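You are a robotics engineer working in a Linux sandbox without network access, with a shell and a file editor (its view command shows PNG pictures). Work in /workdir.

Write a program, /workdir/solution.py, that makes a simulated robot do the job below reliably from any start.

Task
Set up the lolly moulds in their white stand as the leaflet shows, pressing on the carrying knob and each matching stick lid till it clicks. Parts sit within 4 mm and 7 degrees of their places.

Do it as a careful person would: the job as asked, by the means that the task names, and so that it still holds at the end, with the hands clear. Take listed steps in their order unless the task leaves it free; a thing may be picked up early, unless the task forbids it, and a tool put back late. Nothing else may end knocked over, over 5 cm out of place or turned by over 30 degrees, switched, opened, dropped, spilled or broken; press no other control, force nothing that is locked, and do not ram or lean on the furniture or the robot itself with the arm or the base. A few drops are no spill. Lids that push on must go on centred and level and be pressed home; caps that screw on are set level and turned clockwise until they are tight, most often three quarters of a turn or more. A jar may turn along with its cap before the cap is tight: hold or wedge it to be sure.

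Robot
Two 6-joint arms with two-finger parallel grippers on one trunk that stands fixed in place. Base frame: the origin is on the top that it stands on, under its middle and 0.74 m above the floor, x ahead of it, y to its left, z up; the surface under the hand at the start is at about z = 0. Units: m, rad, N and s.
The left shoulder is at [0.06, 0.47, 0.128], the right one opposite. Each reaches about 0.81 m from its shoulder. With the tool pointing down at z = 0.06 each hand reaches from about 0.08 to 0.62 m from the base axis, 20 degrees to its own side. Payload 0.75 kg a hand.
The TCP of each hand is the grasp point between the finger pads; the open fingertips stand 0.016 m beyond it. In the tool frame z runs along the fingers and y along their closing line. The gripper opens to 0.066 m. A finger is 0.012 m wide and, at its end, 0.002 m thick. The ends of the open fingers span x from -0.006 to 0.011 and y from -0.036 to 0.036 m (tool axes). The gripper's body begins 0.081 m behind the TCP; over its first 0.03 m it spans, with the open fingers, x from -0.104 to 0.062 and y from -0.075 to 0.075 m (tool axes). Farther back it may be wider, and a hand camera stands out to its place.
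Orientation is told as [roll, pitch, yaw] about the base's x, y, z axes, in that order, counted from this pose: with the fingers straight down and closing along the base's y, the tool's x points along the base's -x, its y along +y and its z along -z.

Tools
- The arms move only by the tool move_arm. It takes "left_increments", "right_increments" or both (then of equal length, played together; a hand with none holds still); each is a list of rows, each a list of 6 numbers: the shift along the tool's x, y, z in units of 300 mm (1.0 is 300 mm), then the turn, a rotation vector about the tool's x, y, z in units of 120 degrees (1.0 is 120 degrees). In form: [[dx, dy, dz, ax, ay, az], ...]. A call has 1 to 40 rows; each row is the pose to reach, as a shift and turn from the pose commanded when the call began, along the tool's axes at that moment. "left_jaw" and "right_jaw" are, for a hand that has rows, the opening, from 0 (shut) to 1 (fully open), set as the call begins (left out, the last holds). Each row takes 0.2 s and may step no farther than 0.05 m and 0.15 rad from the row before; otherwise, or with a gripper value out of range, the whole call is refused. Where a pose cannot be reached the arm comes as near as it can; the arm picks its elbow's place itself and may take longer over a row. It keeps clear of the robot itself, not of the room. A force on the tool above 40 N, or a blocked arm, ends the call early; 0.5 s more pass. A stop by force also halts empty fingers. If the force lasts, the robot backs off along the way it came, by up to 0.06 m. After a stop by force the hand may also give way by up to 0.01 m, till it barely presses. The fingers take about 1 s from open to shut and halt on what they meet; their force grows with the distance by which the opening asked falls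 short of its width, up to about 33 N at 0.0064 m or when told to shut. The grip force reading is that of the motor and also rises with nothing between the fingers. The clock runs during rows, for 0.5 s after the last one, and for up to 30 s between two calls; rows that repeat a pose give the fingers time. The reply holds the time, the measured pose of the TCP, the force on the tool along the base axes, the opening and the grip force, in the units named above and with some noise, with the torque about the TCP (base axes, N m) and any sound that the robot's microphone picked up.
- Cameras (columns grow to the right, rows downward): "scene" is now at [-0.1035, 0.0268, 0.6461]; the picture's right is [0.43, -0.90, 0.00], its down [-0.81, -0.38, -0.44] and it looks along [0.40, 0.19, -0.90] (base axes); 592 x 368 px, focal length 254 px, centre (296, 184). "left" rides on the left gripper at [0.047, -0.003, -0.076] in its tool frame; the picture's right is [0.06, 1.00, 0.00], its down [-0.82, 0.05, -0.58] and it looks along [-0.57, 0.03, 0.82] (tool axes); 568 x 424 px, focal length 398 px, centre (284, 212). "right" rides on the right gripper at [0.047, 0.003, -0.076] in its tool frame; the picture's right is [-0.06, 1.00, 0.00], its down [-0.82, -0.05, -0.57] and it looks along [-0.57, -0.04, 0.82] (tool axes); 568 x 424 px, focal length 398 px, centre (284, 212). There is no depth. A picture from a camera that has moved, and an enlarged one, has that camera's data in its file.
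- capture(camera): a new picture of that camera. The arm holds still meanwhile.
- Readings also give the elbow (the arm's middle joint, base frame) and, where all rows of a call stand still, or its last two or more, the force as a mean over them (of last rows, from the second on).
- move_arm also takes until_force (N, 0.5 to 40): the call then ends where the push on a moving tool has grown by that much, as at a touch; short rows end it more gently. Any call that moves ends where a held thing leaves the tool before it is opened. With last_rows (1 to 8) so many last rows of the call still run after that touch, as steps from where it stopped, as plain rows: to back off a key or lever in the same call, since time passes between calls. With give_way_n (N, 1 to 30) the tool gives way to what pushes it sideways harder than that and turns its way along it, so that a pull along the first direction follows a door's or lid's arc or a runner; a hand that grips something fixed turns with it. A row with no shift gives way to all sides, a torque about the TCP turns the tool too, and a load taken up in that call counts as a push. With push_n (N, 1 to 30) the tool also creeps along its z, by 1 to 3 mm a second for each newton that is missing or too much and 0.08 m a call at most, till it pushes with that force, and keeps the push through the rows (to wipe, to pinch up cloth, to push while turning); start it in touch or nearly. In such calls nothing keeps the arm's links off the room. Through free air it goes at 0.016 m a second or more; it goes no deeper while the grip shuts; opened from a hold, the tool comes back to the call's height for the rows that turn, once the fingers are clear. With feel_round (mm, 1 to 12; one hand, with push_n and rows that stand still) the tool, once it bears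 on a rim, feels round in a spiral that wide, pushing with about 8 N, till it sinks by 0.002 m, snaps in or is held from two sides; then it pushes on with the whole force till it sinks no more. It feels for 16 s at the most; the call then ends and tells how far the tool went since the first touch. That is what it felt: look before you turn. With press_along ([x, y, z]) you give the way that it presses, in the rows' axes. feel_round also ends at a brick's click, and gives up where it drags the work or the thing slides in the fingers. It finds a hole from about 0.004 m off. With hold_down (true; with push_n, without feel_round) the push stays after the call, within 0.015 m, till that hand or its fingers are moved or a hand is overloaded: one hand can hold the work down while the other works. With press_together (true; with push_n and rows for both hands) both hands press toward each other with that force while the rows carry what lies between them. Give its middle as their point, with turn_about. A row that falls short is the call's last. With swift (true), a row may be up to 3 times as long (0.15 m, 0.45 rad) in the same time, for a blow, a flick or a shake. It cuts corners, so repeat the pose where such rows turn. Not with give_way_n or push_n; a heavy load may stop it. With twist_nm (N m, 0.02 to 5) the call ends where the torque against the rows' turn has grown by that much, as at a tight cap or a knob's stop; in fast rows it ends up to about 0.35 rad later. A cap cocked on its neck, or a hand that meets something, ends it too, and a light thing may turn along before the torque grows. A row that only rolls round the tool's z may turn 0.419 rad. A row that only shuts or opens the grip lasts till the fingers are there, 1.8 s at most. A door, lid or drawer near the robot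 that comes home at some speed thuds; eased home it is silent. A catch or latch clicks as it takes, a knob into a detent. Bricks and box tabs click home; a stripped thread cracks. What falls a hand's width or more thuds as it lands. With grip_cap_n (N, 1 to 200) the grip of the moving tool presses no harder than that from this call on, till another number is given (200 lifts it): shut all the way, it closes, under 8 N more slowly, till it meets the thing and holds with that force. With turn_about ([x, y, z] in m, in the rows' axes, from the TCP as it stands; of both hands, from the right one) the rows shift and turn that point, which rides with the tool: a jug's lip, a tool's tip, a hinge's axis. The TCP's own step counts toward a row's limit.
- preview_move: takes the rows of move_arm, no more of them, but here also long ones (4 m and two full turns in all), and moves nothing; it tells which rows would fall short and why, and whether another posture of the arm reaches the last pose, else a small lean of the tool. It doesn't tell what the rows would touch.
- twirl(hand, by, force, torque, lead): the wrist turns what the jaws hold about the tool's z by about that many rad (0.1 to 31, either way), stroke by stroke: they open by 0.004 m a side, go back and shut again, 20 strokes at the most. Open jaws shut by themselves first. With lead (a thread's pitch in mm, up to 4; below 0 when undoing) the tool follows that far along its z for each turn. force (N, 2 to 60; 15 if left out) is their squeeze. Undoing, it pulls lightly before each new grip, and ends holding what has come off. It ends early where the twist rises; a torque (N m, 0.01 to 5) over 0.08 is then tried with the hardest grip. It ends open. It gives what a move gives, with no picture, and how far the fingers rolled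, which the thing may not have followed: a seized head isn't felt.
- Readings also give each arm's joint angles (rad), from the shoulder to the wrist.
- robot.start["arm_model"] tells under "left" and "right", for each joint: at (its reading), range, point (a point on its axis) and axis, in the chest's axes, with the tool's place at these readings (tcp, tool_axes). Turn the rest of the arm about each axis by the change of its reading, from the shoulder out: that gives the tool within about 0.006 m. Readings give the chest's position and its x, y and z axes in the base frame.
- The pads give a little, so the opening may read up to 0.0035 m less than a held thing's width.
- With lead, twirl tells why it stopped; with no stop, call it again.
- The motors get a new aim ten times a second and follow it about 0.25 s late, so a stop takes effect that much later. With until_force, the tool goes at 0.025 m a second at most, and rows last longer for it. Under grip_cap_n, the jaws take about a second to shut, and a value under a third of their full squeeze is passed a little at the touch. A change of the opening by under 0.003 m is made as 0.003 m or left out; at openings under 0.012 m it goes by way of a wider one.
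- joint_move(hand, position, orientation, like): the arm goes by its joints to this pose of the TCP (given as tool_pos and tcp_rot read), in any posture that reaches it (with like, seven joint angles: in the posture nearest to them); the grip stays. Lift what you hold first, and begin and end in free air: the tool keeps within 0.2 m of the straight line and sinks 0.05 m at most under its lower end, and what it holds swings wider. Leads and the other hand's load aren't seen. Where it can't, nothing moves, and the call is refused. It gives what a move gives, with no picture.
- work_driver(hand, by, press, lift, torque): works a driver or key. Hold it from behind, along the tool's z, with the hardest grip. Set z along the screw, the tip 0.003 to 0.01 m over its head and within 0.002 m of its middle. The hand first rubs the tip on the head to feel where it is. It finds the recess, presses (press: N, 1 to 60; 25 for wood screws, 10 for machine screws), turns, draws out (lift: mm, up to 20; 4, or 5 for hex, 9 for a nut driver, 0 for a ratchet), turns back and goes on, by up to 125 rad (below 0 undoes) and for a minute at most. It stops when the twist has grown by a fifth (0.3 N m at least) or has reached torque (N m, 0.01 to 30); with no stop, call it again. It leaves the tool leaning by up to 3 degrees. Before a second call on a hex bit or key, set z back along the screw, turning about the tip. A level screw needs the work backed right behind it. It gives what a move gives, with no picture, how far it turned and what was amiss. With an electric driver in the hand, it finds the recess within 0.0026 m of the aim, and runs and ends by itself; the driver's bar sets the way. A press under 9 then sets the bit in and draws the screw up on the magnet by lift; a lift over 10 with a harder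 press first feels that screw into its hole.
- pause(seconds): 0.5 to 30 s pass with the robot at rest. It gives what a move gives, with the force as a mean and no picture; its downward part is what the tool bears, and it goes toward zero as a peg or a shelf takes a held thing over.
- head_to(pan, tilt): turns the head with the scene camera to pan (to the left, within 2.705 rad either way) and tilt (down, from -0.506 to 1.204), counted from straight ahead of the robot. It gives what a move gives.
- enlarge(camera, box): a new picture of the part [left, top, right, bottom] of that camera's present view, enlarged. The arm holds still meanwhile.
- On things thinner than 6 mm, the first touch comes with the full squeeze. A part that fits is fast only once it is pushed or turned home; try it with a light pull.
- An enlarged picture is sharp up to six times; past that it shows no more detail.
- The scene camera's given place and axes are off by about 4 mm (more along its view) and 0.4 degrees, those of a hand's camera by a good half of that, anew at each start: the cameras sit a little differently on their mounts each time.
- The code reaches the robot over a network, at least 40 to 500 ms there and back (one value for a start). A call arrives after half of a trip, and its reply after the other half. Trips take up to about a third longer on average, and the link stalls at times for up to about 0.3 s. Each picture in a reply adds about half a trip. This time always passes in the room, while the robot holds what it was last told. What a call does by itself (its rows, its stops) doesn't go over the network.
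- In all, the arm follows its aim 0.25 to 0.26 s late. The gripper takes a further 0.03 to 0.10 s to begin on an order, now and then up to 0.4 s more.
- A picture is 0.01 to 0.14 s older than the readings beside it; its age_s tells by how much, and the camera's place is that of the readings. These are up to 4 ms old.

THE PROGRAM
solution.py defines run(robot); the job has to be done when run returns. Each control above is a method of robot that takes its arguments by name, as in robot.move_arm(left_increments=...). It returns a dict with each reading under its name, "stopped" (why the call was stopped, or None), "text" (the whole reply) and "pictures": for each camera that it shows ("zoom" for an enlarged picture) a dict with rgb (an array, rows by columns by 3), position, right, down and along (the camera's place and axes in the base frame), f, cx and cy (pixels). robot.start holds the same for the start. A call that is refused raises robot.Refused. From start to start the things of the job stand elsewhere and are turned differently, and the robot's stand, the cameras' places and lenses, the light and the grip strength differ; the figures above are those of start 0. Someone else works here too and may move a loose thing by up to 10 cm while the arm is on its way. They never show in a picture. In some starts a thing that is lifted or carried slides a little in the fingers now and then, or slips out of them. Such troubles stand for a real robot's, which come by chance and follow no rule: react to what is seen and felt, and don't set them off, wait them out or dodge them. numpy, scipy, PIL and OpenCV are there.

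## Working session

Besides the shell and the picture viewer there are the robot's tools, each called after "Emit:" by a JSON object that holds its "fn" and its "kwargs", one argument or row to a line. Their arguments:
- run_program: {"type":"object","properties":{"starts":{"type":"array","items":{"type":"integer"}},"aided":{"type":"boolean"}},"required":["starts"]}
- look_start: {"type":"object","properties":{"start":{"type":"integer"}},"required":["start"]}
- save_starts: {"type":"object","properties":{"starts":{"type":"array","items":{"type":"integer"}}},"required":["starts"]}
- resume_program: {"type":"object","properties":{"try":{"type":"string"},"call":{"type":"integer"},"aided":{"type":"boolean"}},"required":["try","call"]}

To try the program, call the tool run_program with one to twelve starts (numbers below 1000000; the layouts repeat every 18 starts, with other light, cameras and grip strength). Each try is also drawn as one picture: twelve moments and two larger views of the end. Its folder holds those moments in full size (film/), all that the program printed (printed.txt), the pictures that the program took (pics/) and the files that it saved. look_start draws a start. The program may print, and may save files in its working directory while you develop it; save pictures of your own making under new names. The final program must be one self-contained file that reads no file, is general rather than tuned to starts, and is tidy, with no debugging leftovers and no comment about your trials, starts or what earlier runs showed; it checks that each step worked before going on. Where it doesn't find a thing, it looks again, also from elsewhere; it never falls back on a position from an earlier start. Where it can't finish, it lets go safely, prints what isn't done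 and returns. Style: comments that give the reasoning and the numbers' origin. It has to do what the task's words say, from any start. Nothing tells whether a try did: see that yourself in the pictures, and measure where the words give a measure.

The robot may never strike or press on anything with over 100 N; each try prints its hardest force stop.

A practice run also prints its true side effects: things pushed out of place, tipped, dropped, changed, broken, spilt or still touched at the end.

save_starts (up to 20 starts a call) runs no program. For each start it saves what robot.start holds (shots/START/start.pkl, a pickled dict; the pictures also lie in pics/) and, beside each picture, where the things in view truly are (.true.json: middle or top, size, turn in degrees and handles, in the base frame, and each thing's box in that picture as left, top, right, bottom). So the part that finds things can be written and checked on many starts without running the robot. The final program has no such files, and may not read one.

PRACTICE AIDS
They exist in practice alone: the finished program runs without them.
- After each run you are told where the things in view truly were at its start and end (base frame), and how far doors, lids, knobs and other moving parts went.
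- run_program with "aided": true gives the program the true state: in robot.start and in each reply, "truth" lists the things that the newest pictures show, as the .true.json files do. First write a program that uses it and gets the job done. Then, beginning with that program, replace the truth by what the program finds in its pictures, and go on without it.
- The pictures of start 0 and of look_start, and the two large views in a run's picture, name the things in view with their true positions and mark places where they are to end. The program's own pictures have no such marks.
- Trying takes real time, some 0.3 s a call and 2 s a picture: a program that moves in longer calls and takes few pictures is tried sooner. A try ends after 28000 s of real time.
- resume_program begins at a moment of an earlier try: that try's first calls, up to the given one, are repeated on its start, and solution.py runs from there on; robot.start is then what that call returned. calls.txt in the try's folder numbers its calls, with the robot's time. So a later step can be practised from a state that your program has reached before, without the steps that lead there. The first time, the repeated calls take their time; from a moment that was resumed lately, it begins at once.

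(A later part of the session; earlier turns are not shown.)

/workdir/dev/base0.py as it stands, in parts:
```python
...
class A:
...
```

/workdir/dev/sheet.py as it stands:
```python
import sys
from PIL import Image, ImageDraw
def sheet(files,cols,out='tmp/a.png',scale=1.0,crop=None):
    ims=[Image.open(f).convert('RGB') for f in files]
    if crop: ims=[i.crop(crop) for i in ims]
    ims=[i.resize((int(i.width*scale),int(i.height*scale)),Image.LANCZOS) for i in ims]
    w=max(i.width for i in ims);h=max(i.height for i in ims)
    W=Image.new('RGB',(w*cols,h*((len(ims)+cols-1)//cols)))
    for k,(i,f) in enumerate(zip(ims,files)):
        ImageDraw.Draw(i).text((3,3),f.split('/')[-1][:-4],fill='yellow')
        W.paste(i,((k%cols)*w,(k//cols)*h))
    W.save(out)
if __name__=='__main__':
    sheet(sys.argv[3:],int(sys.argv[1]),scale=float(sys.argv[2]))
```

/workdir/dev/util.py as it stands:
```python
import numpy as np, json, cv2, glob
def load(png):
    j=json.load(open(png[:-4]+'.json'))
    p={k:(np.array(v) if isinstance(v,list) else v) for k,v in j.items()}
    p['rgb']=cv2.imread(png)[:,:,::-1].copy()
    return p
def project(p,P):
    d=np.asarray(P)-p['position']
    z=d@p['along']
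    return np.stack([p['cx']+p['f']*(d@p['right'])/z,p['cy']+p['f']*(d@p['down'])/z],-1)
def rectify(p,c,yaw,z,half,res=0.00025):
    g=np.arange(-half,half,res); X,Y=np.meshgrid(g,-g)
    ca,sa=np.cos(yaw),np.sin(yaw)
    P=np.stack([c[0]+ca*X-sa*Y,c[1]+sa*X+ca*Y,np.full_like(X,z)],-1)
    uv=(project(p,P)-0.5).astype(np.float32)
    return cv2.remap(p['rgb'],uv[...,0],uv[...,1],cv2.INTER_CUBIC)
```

View /workdir/tmp/b.png

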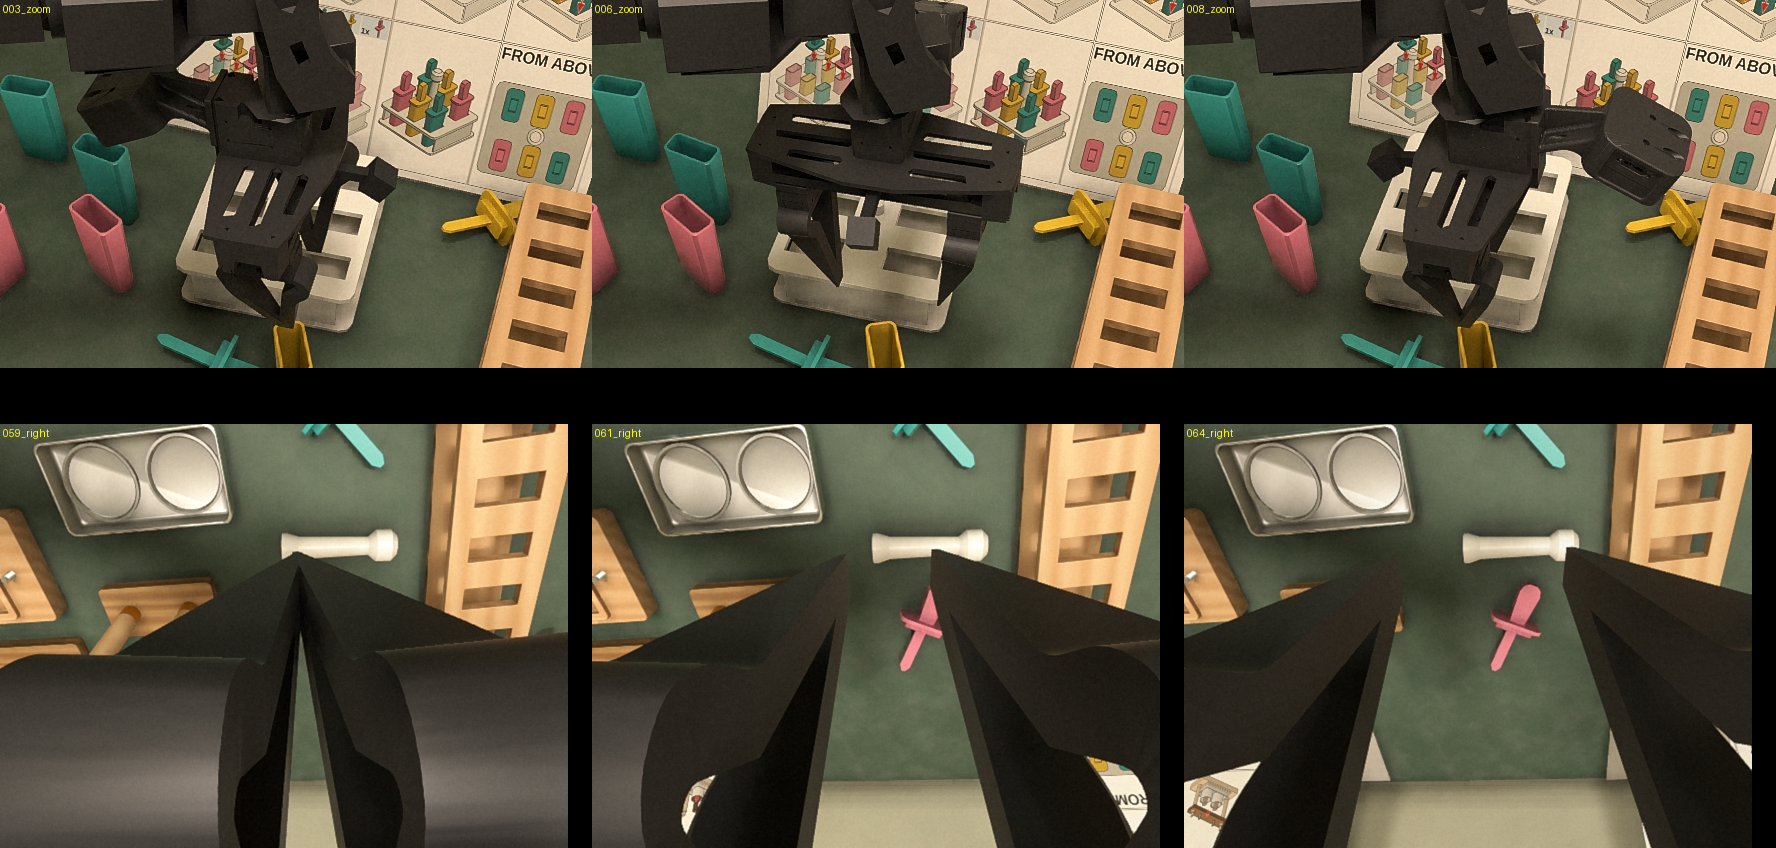

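View /workdir/tmp/a.png

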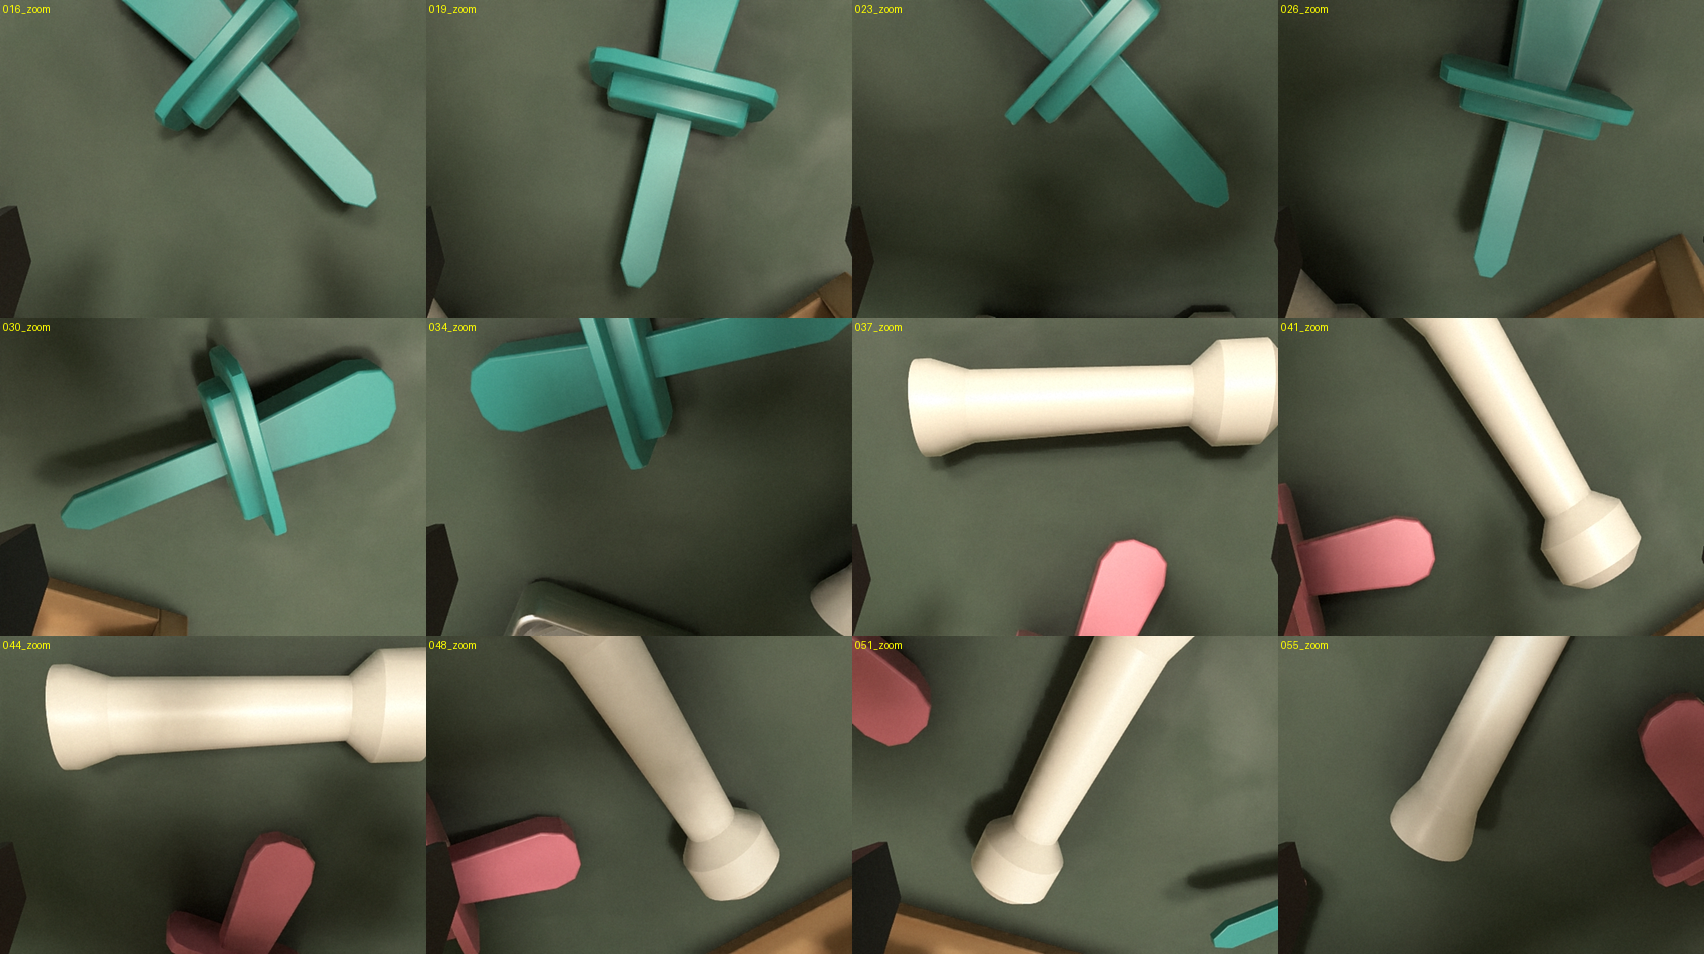

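```bash
cd /workdir && mkdir -p src && cat > src/p1_geom.py <<'E'
import itertools

import cv2
import numpy as np
from scipy.spatial import ConvexHull
from scipy.spatial.transform import Rotation

MM = 0.001
DEG = np.pi / 180
X, Y, Z = np.eye(3)


# --------------------------------------------------------------------------------------
# Poses: 4 x 4 matrices that take a thing's own axes into the base frame
# --------------------------------------------------------------------------------------

def pose(rotation=np.eye(3), place=(0, 0, 0)):
    T = np.eye(4)
    T[:3, :3], T[:3, 3] = rotation, place
    return T


def shift(x, y, z):
    return pose(place=(x, y, z))


def turn(axis, angle=1.0):
    return pose(cv2.Rodrigues(np.asarray(axis, float) * angle)[0])


def inv(T):
    return pose(T[:3, :3].T, -T[:3, :3].T @ T[:3, 3])


def carry(T, points):
    return np.asarray(points) @ T[:3, :3].T + T[:3, 3]


def unit(v):
    return v / np.maximum(np.linalg.norm(v, axis=-1, keepdims=True), 1e-12)


def rotvec(R):
    return Rotation.from_matrix(R[:3, :3]).as_rotvec()


def nudged(T, step):
    """T shifted by step[:3] and turned about its own origin by step[3:] (base axes)."""
    return pose(turn(step[3:])[:3, :3] @ T[:3, :3], T[:3, 3] + step[:3])


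def between(A, B):
    """The step that nudges A into B."""
    return np.r_[B[:3, 3] - A[:3, 3], rotvec(B[:3, :3] @ A[:3, :3].T)]


def apart(A, B):
    """Distance and angle between two poses."""
    step = between(A, B)
    return np.linalg.norm(step[:3]), np.linalg.norm(step[3:])


def angle_between(a, b):
    return np.arccos(np.clip(np.dot(unit(a), unit(b)), -1, 1))


def yaw_of(T):
    return np.arctan2(T[1, 0], T[0, 0])


# --------------------------------------------------------------------------------------
# Shapes: unions of convex solids, with points along their edges for the edge fitter
# --------------------------------------------------------------------------------------

def along_segment(a, b, spacing):
    count = max(1, int(round(np.linalg.norm(b - a) / spacing)))
    return a + np.outer((np.arange(count) + 0.5) / count, b - a)


class Shape:
    """solids: point clouds, each standing for its convex hull. rims: closed outlines,
    anticlockwise about +z, that show as lines inside the silhouette when seen from above."""

    def __init__(self, solids, rims=(), spacing=2 * MM):
        self.corners = [np.asarray(points, float) for points in solids]
        self.planes, edges = [], []
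        for points in self.corners:
            hull = ConvexHull(points)
            self.planes.append(np.unique(hull.equations.round(7), axis=0))
            for i, j in ((i, j) for i, row in enumerate(hull.neighbors) for j in row if i < j):
                n1, n2 = hull.equations[i, :3], hull.equations[j, :3]
                if n1 @ n2 < 0.99995:
                    a, b = points[np.intersect1d(hull.simplices[i], hull.simplices[j])]
                    if np.linalg.norm(b - a) > 0.3 * spacing:
                        edges += [(p, unit(b - a), n1, n2) for p in along_segment(a, b, spacing)]
        self.edges = np.array(edges)
        lines = [(p, unit(b - a), Z, Z) for rim in rims for a, b in zip(rim, np.roll(rim, -1, 0))
                 if np.linalg.norm(b - a) > 0.3 * spacing for p in along_segment(a, b, spacing)]
        self.lines = np.array(lines).reshape(-1, 4, 3)
        everything = np.vstack(self.corners)
        self.middle = (everything.min(0) + everything.max(0)) / 2
        self.radius = np.linalg.norm(everything - self.middle, axis=1).max()

    def blocks(self, eye, points, reach=1.0, grow=0.0):
        """Which of the rays from the eye to the points (times reach) pass through the shape?"""
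        hit = np.zeros(len(points), bool)
        rays = points - eye
        for planes in self.planes:
            start = planes[:, :3] @ eye + planes[:, 3] - grow
            slope = rays @ planes[:, :3].T
            cut = -start / np.where(np.abs(slope) < 1e-12, 1e-12, slope)
            enter = np.where(slope < 0, cut, 0).max(1)
            leave = np.where(slope >= 0, cut, reach).min(1)
            hit |= enter < np.minimum(leave, reach)
        return hit

    def distance(self, points):
        """Distance of points from the shape (a lower bound near corners; negative inside)."""
        return np.min([(points @ p[:, :3].T + p[:, 3]).max(-1) for p in self.planes], axis=0)

    def outline(self, eye):
        """Points, tangents and outward directions of what an eye sees of the shape's edges,
        and which of them lie on the silhouette."""
        point, tangent, n1, n2 = self.edges.transpose(1, 0, 2)
        view = eye - point
        keep = ((n1 * view).sum(1) > 0) != ((n2 * view).sum(1) > 0)
        point, tangent, view = point[keep], tangent[keep], view[keep]
        out = unit(np.cross(tangent, view))
        out *= np.sign((out * (n1 + n2)[keep]).sum(1))[:, None]
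        # A point is on the silhouette if a ray just beside it misses the whole shape.
        keep = ~self.blocks(eye, point + 0.7 * MM * out, reach=10.0)
        point, tangent, out = point[keep], tangent[keep], out[keep]
        on_silhouette = np.ones(len(point), bool)
        if len(self.lines):
            p, t = self.lines[:, 0], self.lines[:, 1]
            o = unit(np.cross(t, eye - p))
            keep = ((unit(eye - p)[:, 2] > 0.15) & ~self.blocks(eye, p + 0.3 * MM * Z)
                    & self.blocks(eye, p + 0.7 * MM * o, reach=10.0))
            point, tangent = np.vstack([point, p[keep]]), np.vstack([tangent, t[keep]])
            out = np.vstack([out, o[keep]])
            on_silhouette = np.r_[on_silhouette, np.zeros(keep.sum(), bool)]
        return point, tangent, out, on_silhouette


def oblong(width, length, radius, z, facets=3, middle=(0, 0)):
    """A rectangle with rounded corners at height z, anticlockwise."""
    points = []
    for quarter, (sx, sy) in enumerate(((1, 1), (-1, 1), (-1, -1), (1, -1))):
        for k in range(facets + 1 if radius else 1):
            a = (quarter + k / facets) * np.pi / 2
            points.append((middle[0] + sx * (width / 2 - radius) + radius * np.cos(a),
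                           middle[1] + sy * (length / 2 - radius) + radius * np.sin(a), z))
    return np.array(points)


def ring(radius, z, facets=24):
    a = np.arange(facets) * 2 * np.pi / facets
    return np.c_[radius * np.cos(a), radius * np.sin(a), np.full(facets, z)]


def box(xs, ys, zs):
    return np.array(list(itertools.product(xs, ys, zs)), float)


def blade(thickness, profile):
    """A flat piece, thin along x; profile lists (half width, z)."""
    return np.array([(sx * thickness / 2, sy * w, z) for w, z in profile
                     for sx in (-1, 1) for sy in (-1, 1)])
E
cat > dev/shapefit.py <<'E'
import sys; sys.path[:0]=['dev','src']
from p1_geom import *
from util import *
from scipy.optimize import least_squares
def mk_lid(v):
    pt,pr,gw,gl,gh,gr,st,sw,sl,s1,sw2,ht,h0,h1,hz1,h2,hz2,h3,hz3,hz4=v
    top=hz4
    return Shape([np.vstack([oblong(30,54,pr,0),oblong(30,54,pr,pt)])*MM,
        np.vstack([oblong(gw,gl,gr,0),oblong(gw,gl,gr,-gh)])*MM,
        blade(st,[(sw/2,0),(sw/2,-sl+s1),(sw2/2,-sl)])*MM,
        blade(ht,[(h0/2,pt),(h1/2,hz1),(h2/2,hz2),(h3/2,hz3),(0,top)])*MM],spacing=1*MM)
LID0=[4,7,17,41,6,3,4,11,58,6,4,12,18,23,35,20,41,11,45,46]
def mk_knob(v):
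    r0,z1,r2,z2,r3,z3,r4,z4,z5,r6=v
    pr=[(r0,0),(r0,z1),(r2,z2),(r3,z3),(r4,z4),(r4,z5),(r6,103)]
    return Shape([np.vstack([ring(*a,32),ring(*b,32)])*MM for a,b in zip(pr,pr[1:])],spacing=1*MM)
KNOB0=[13,5,10,15,7.5,80,14,87,98,9]
def mk_mould(v):
    tw,tl,tr,bw,bl,br,wall,ir=v
    return Shape([np.vstack([oblong(tw,tl,tr,85),oblong(bw,bl,br,0)])*MM],[oblong(tw,tl,tr,85)*MM,oblong(tw-2*wall,tl-2*wall,ir,85)*MM],spacing=1*MM)
MOULD0=[24,48,5,20,44,5,2,3]
def truth_pose(t,mid):
    # tilt about the thing's y after yaw
    T=turn(Z,t['yaw']*DEG)@turn(Y,t['tilt']*DEG)
    T[:3,3]=np.array(t['centre'])-T[:3,:3]@mid
    return T
def draw(p,shape,T,im=None,k=2,col=(255,0,0)):
    if im is None: im=cv2.resize(p['rgb'],None,fx=k,fy=k,interpolation=cv2.INTER_CUBIC)
    P,_,_,s=shape.outline(carry(inv(T),p['position']))
    for (u,v),q in zip(project(p,carry(T,P))*k,s):
        if 0<=u<im.shape[1] and 0<=v<im.shape[0]: im[int(v),int(u)]=col if q else (0,0,255); im[int(v),int(u)-1]=col if q else (0,0,255)
    return im
if __name__=='__main__':
    th=json.load(open('shots/7/pics/000_scene.true.json'))['things']
    out=[]
    for n in ('003','005','012','010'):
        p=load(f'runs/004_start7/pics/{n}_zoom.png'); im=None
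        for t in th:
            sh={'lid':mk_lid(LID0),'knob':mk_knob(KNOB0),'mould':mk_mould(MOULD0)}.get(t['name'].split()[-1])
            if sh: im=draw(p,sh,truth_pose(t,sh.middle),im,k=1)
        out.append(im)
    cv2.imwrite('tmp/a.png',np.vstack([np.hstack(out[:2]),np.hstack(out[2:])])[:,:,::-1])
E
python3 dev/shapefit.py
```

```text
(no output)
```

View /workdir/tmp/a.png

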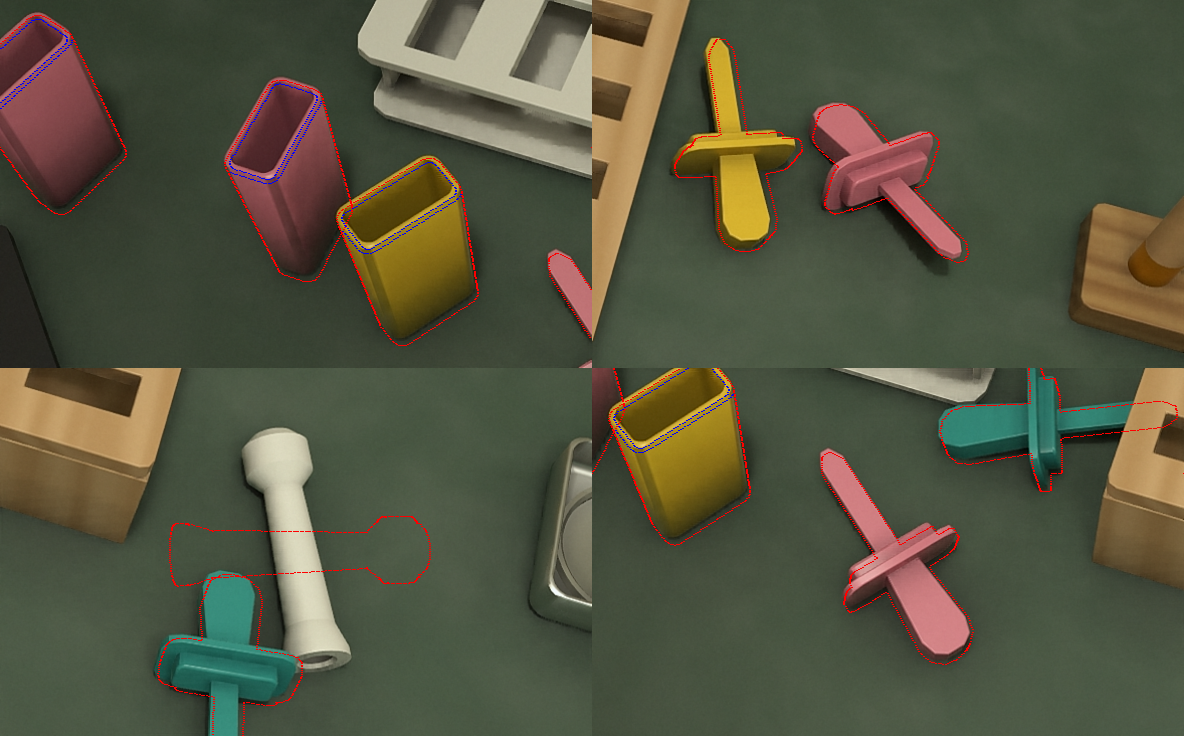

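```bash
cd /workdir && cat > dev/colstats.py <<'E'
import sys; sys.path[:0]=['dev','src']
from shapefit import *
import pickle
lid=mk_lid(LID0); mould=mk_mould(MOULD0)
def sil(p,sh,T):
    m=np.zeros(p['rgb'].shape[:2],np.uint8)
    for c in sh.corners:
        P=carry(T,c)
        if ((P-p['position'])@p['along']).min()<0.02: continue
        cv2.fillConvexPoly(m,cv2.convexHull(np.round(project(p,P)-0.5).astype(np.int32)),1)
    return m
for s in range(18):
    st=pickle.load(open(f'shots/{s}/start.pkl','rb'))
    p=st['pictures']['scene']; th=json.load(open(f'shots/{s}/pics/000_scene.true.json'))['things']
    rgb=p['rgb'].astype(float)
    o={}
    for t in th:
        k=t['name'].split()
        if k[-1]=='mould':
            m=cv2.erode(sil(p,mould,truth_pose(t,mould.middle)),np.ones((5,5)))
            o.setdefault(k[0],[]).append(rgb[m>0])
        if k[-1]=='stand':
            T=truth_pose(t,np.array([0,0,0.032]))
            uv=project(p,carry(T,np.array([[x,y,0.05] for x in (-.075,-.025,.025,.075) for y in (-.05,0,.05)]))).astype(int)
            o['white']=[rgb[uv[:,1],uv[:,0]]]
    G=np.array([[x,y,0] for x in np.arange(0.0,0.45,0.02) for y in np.arange(-0.25,0.35,0.02)])
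    uv=project(p,G).astype(int).clip(0,[591,367]); o['table']=[rgb[uv[:,1],uv[:,0]]]
    print(s,' '.join('%s %s'%(k[:2],np.median(np.vstack(o[k]),0).astype(int)) for k in ('table','white','pink','yellow','teal') if k in o))
E
python3 dev/colstats.py; python3 dev/sheet.py 6 0.5 $(for i in 1 3 5 6 8 9 10 11 12 13 14 16; do echo shots/$i/pics/000_left.png shots/$i/pics/000_right.png; done)
```

```text
0 ta [71 81 61] wh [199 191 164] pi [125  66  64] ye [125 100  22] te [40 91 76]
1 ta [80 85 66] wh [246 227 201] pi [128  72  69] ye [128 100  30] te [39 88 75]
2 ta [77 85 70] wh [205 196 178] pi [144  79  83] ye [118  94  24] te [35 79 70]
3 ta [79 97 85] wh [243 254 248] pi [140  87  97] ye [146 127  38] te [34 98 93]
4 ta [107 115  86] wh [255 255 224] pi [164  87  86] ye [181 139  30] te [ 46 107  88]
5 ta [ 94 105  82] wh [249 239 212] pi [140  78  77] ye [171 135  35] te [38 85 70]
6 ta [82 88 67] wh [237 221 189] pi [123  63  62] ye [151 116  27] te [37 93 78]
7 ta [77 88 68] wh [201 198 172] pi [119  65  65] ye [122 102  24] te [27 75 64]
8 ta [83 93 72] wh [235 227 199] pi [115  64  63] ye [142 114  28] te [43 96 81]
9 ta [71 83 71] wh [216 216 206] pi [142  81  88] ye [109  89  22] te [32 91 85]
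10 ta [78 88 68] wh [227 224 196] pi [127  72  72] ye [114  94  29] te [35 85 72]
11 ta [90 91 69] wh [244 228 203] pi [161  86  84] ye [149 110  26] te [31 80 67]
12 ta [90 94 71] wh [255 248 217] pi [161  89  86] ye [145 113  32] te [ 49 102  82]
13 ta [ 99 111  90] wh [253 249 230] pi [156  88  90] ye [176 145  39] te [ 47 108  95]
14 ta [89 98 77] wh [252 244 217] pi [141  80  74] ye [148 110  30] te [41 67 56]
15 ta [88 93 71] wh [235 214 182] pi [152  78  77] ye [138 101  23] te [31 73 60]
16 ta [ 92 102  80] wh [252 247 220] pi [139  75  76] ye [165 136  34] te [39 94 81]
17 ta [77 84 63] wh [217 204 171] pi [133  70  69] ye [126  96  21] te [32 85 70]
```

View /workdir/tmp/a.png

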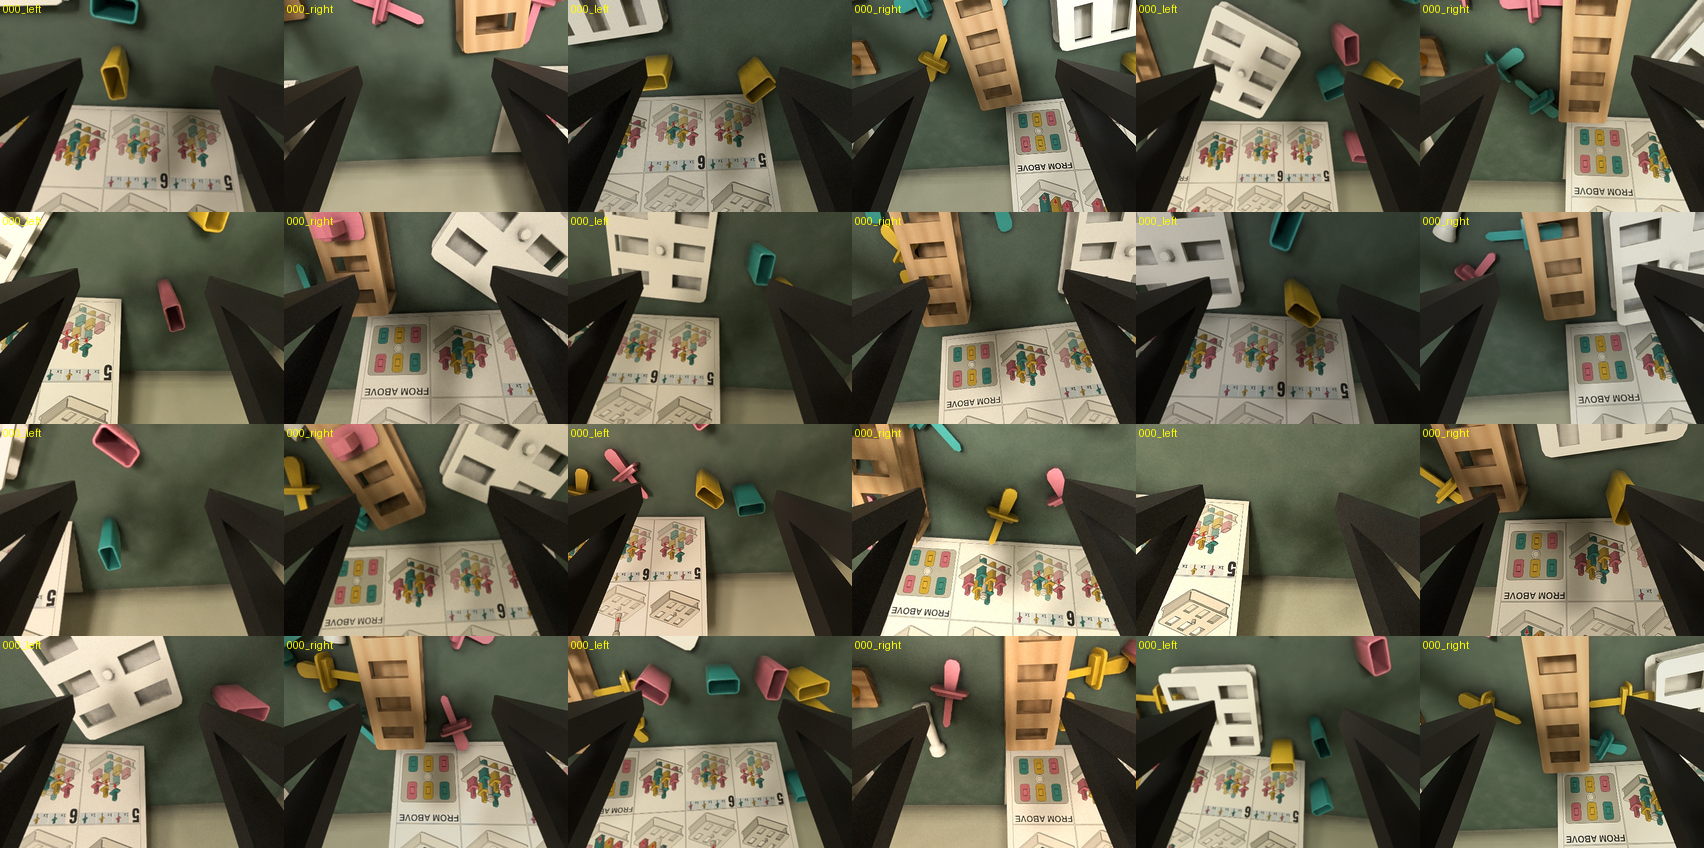

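```bash
cd /workdir && cat > dev/chroma.py <<'E'
import sys; sys.path[:0]=['dev','src']
from util import *
import pickle
H=np.zeros((400,300)); C=np.zeros((400,300,3))
def feats(rgb):
    x=np.log(cv2.GaussianBlur(rgb.astype(np.float32),(0,0),0.8)+6)
    return x[...,0]-x[...,1],x[...,2]-x[...,1]
def table(a,b,v):
    m=(a<0.0)&(a>-0.33)&(b<-0.02)&(b>-0.45)&(v>50)&(v<135)&(a+b<-0.2)
    return np.median(a[m]),np.median(b[m]),np.median(v[m])
for s in range(18):
    st=pickle.load(open(f'shots/{s}/start.pkl','rb'))
    o=[]
    for c in ('scene','left','right'):
        rgb=st['pictures'][c]['rgb']; a,b=feats(rgb); v=rgb[...,1]
        ta,tb,tv=table(a,b,v); o.append('%.2f %.2f %d'%(ta,tb,tv))
        if c=='scene': continue
        a=a-ta-0.16; b=b-tb-0.12
        m=rgb.max(2)>45
        i=np.clip(((0.5-b[m])*200).astype(int),0,399); j=np.clip(((a[m]+1.3)*120).astype(int),0,299)
        np.add.at(H,(i,j),1); np.add.at(C,(i,j),rgb[m])
    print(s,o)
C/=np.maximum(H,1)[...,None]
L=np.repeat((np.log1p(H)/np.log1p(3000)).clip(0,1)[...,None]*255,3,2)
for im in (C,L):
    for a in np.arange(-1.2,1.2,0.2): im[:,int((a+1.3)*120+.5)]=(90,0,0) if abs(a)>.01 else (0,0,255)
    for b in np.arange(-1.4,0.5,0.2): im[int((0.5-b)*200+.5)]=(90,0,0) if abs(b)>.01 else (0,0,255)
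cv2.imwrite('tmp/a.png',cv2.resize(np.hstack([C,L]).astype(np.uint8),None,fx=2,fy=2,interpolation=0)[:,:,::-1])
E
python3 dev/chroma.py
```

```text
0 ['-0.12 -0.26 73', '-0.10 -0.29 69', '-0.03 -0.30 68']
1 ['-0.06 -0.24 81', '-0.10 -0.22 79', '-0.11 -0.21 92']
2 ['-0.13 -0.19 79', '-0.12 -0.20 65', '-0.13 -0.18 69']
3 ['-0.21 -0.13 94', '-0.13 -0.20 70', '-0.15 -0.19 84']
4 ['-0.07 -0.26 103', '-0.11 -0.33 70', '-0.12 -0.25 83']
5 ['-0.10 -0.22 94', '-0.10 -0.23 72', '-0.12 -0.24 93']
6 ['-0.08 -0.25 83', '-0.10 -0.27 82', '-0.10 -0.21 81']
7 ['-0.14 -0.24 79', '-0.09 -0.30 65', '-0.07 -0.24 65']
8 ['-0.11 -0.23 88', '-0.09 -0.28 66', '-0.11 -0.22 84']
9 ['-0.16 -0.15 80', '-0.14 -0.18 59', '-0.16 -0.17 75']
10 ['-0.14 -0.24 83', '-0.07 -0.28 83', '-0.10 -0.27 66']
11 ['-0.05 -0.25 86', '-0.04 -0.27 79', '-0.09 -0.23 101']
12 ['-0.08 -0.27 92', '-0.08 -0.26 104', '-0.09 -0.25 76']
13 ['-0.11 -0.20 106', '-0.09 -0.25 70', '-0.11 -0.22 91']
14 ['-0.10 -0.23 88', '-0.10 -0.24 74', '-0.06 -0.26 89']
15 ['-0.06 -0.26 85', '-0.07 -0.28 68', '-0.08 -0.23 72']
16 ['-0.12 -0.24 94', '-0.12 -0.24 78', '-0.13 -0.24 92']
17 ['-0.09 -0.26 78', '-0.13 -0.23 68', '-0.11 -0.25 81']
```

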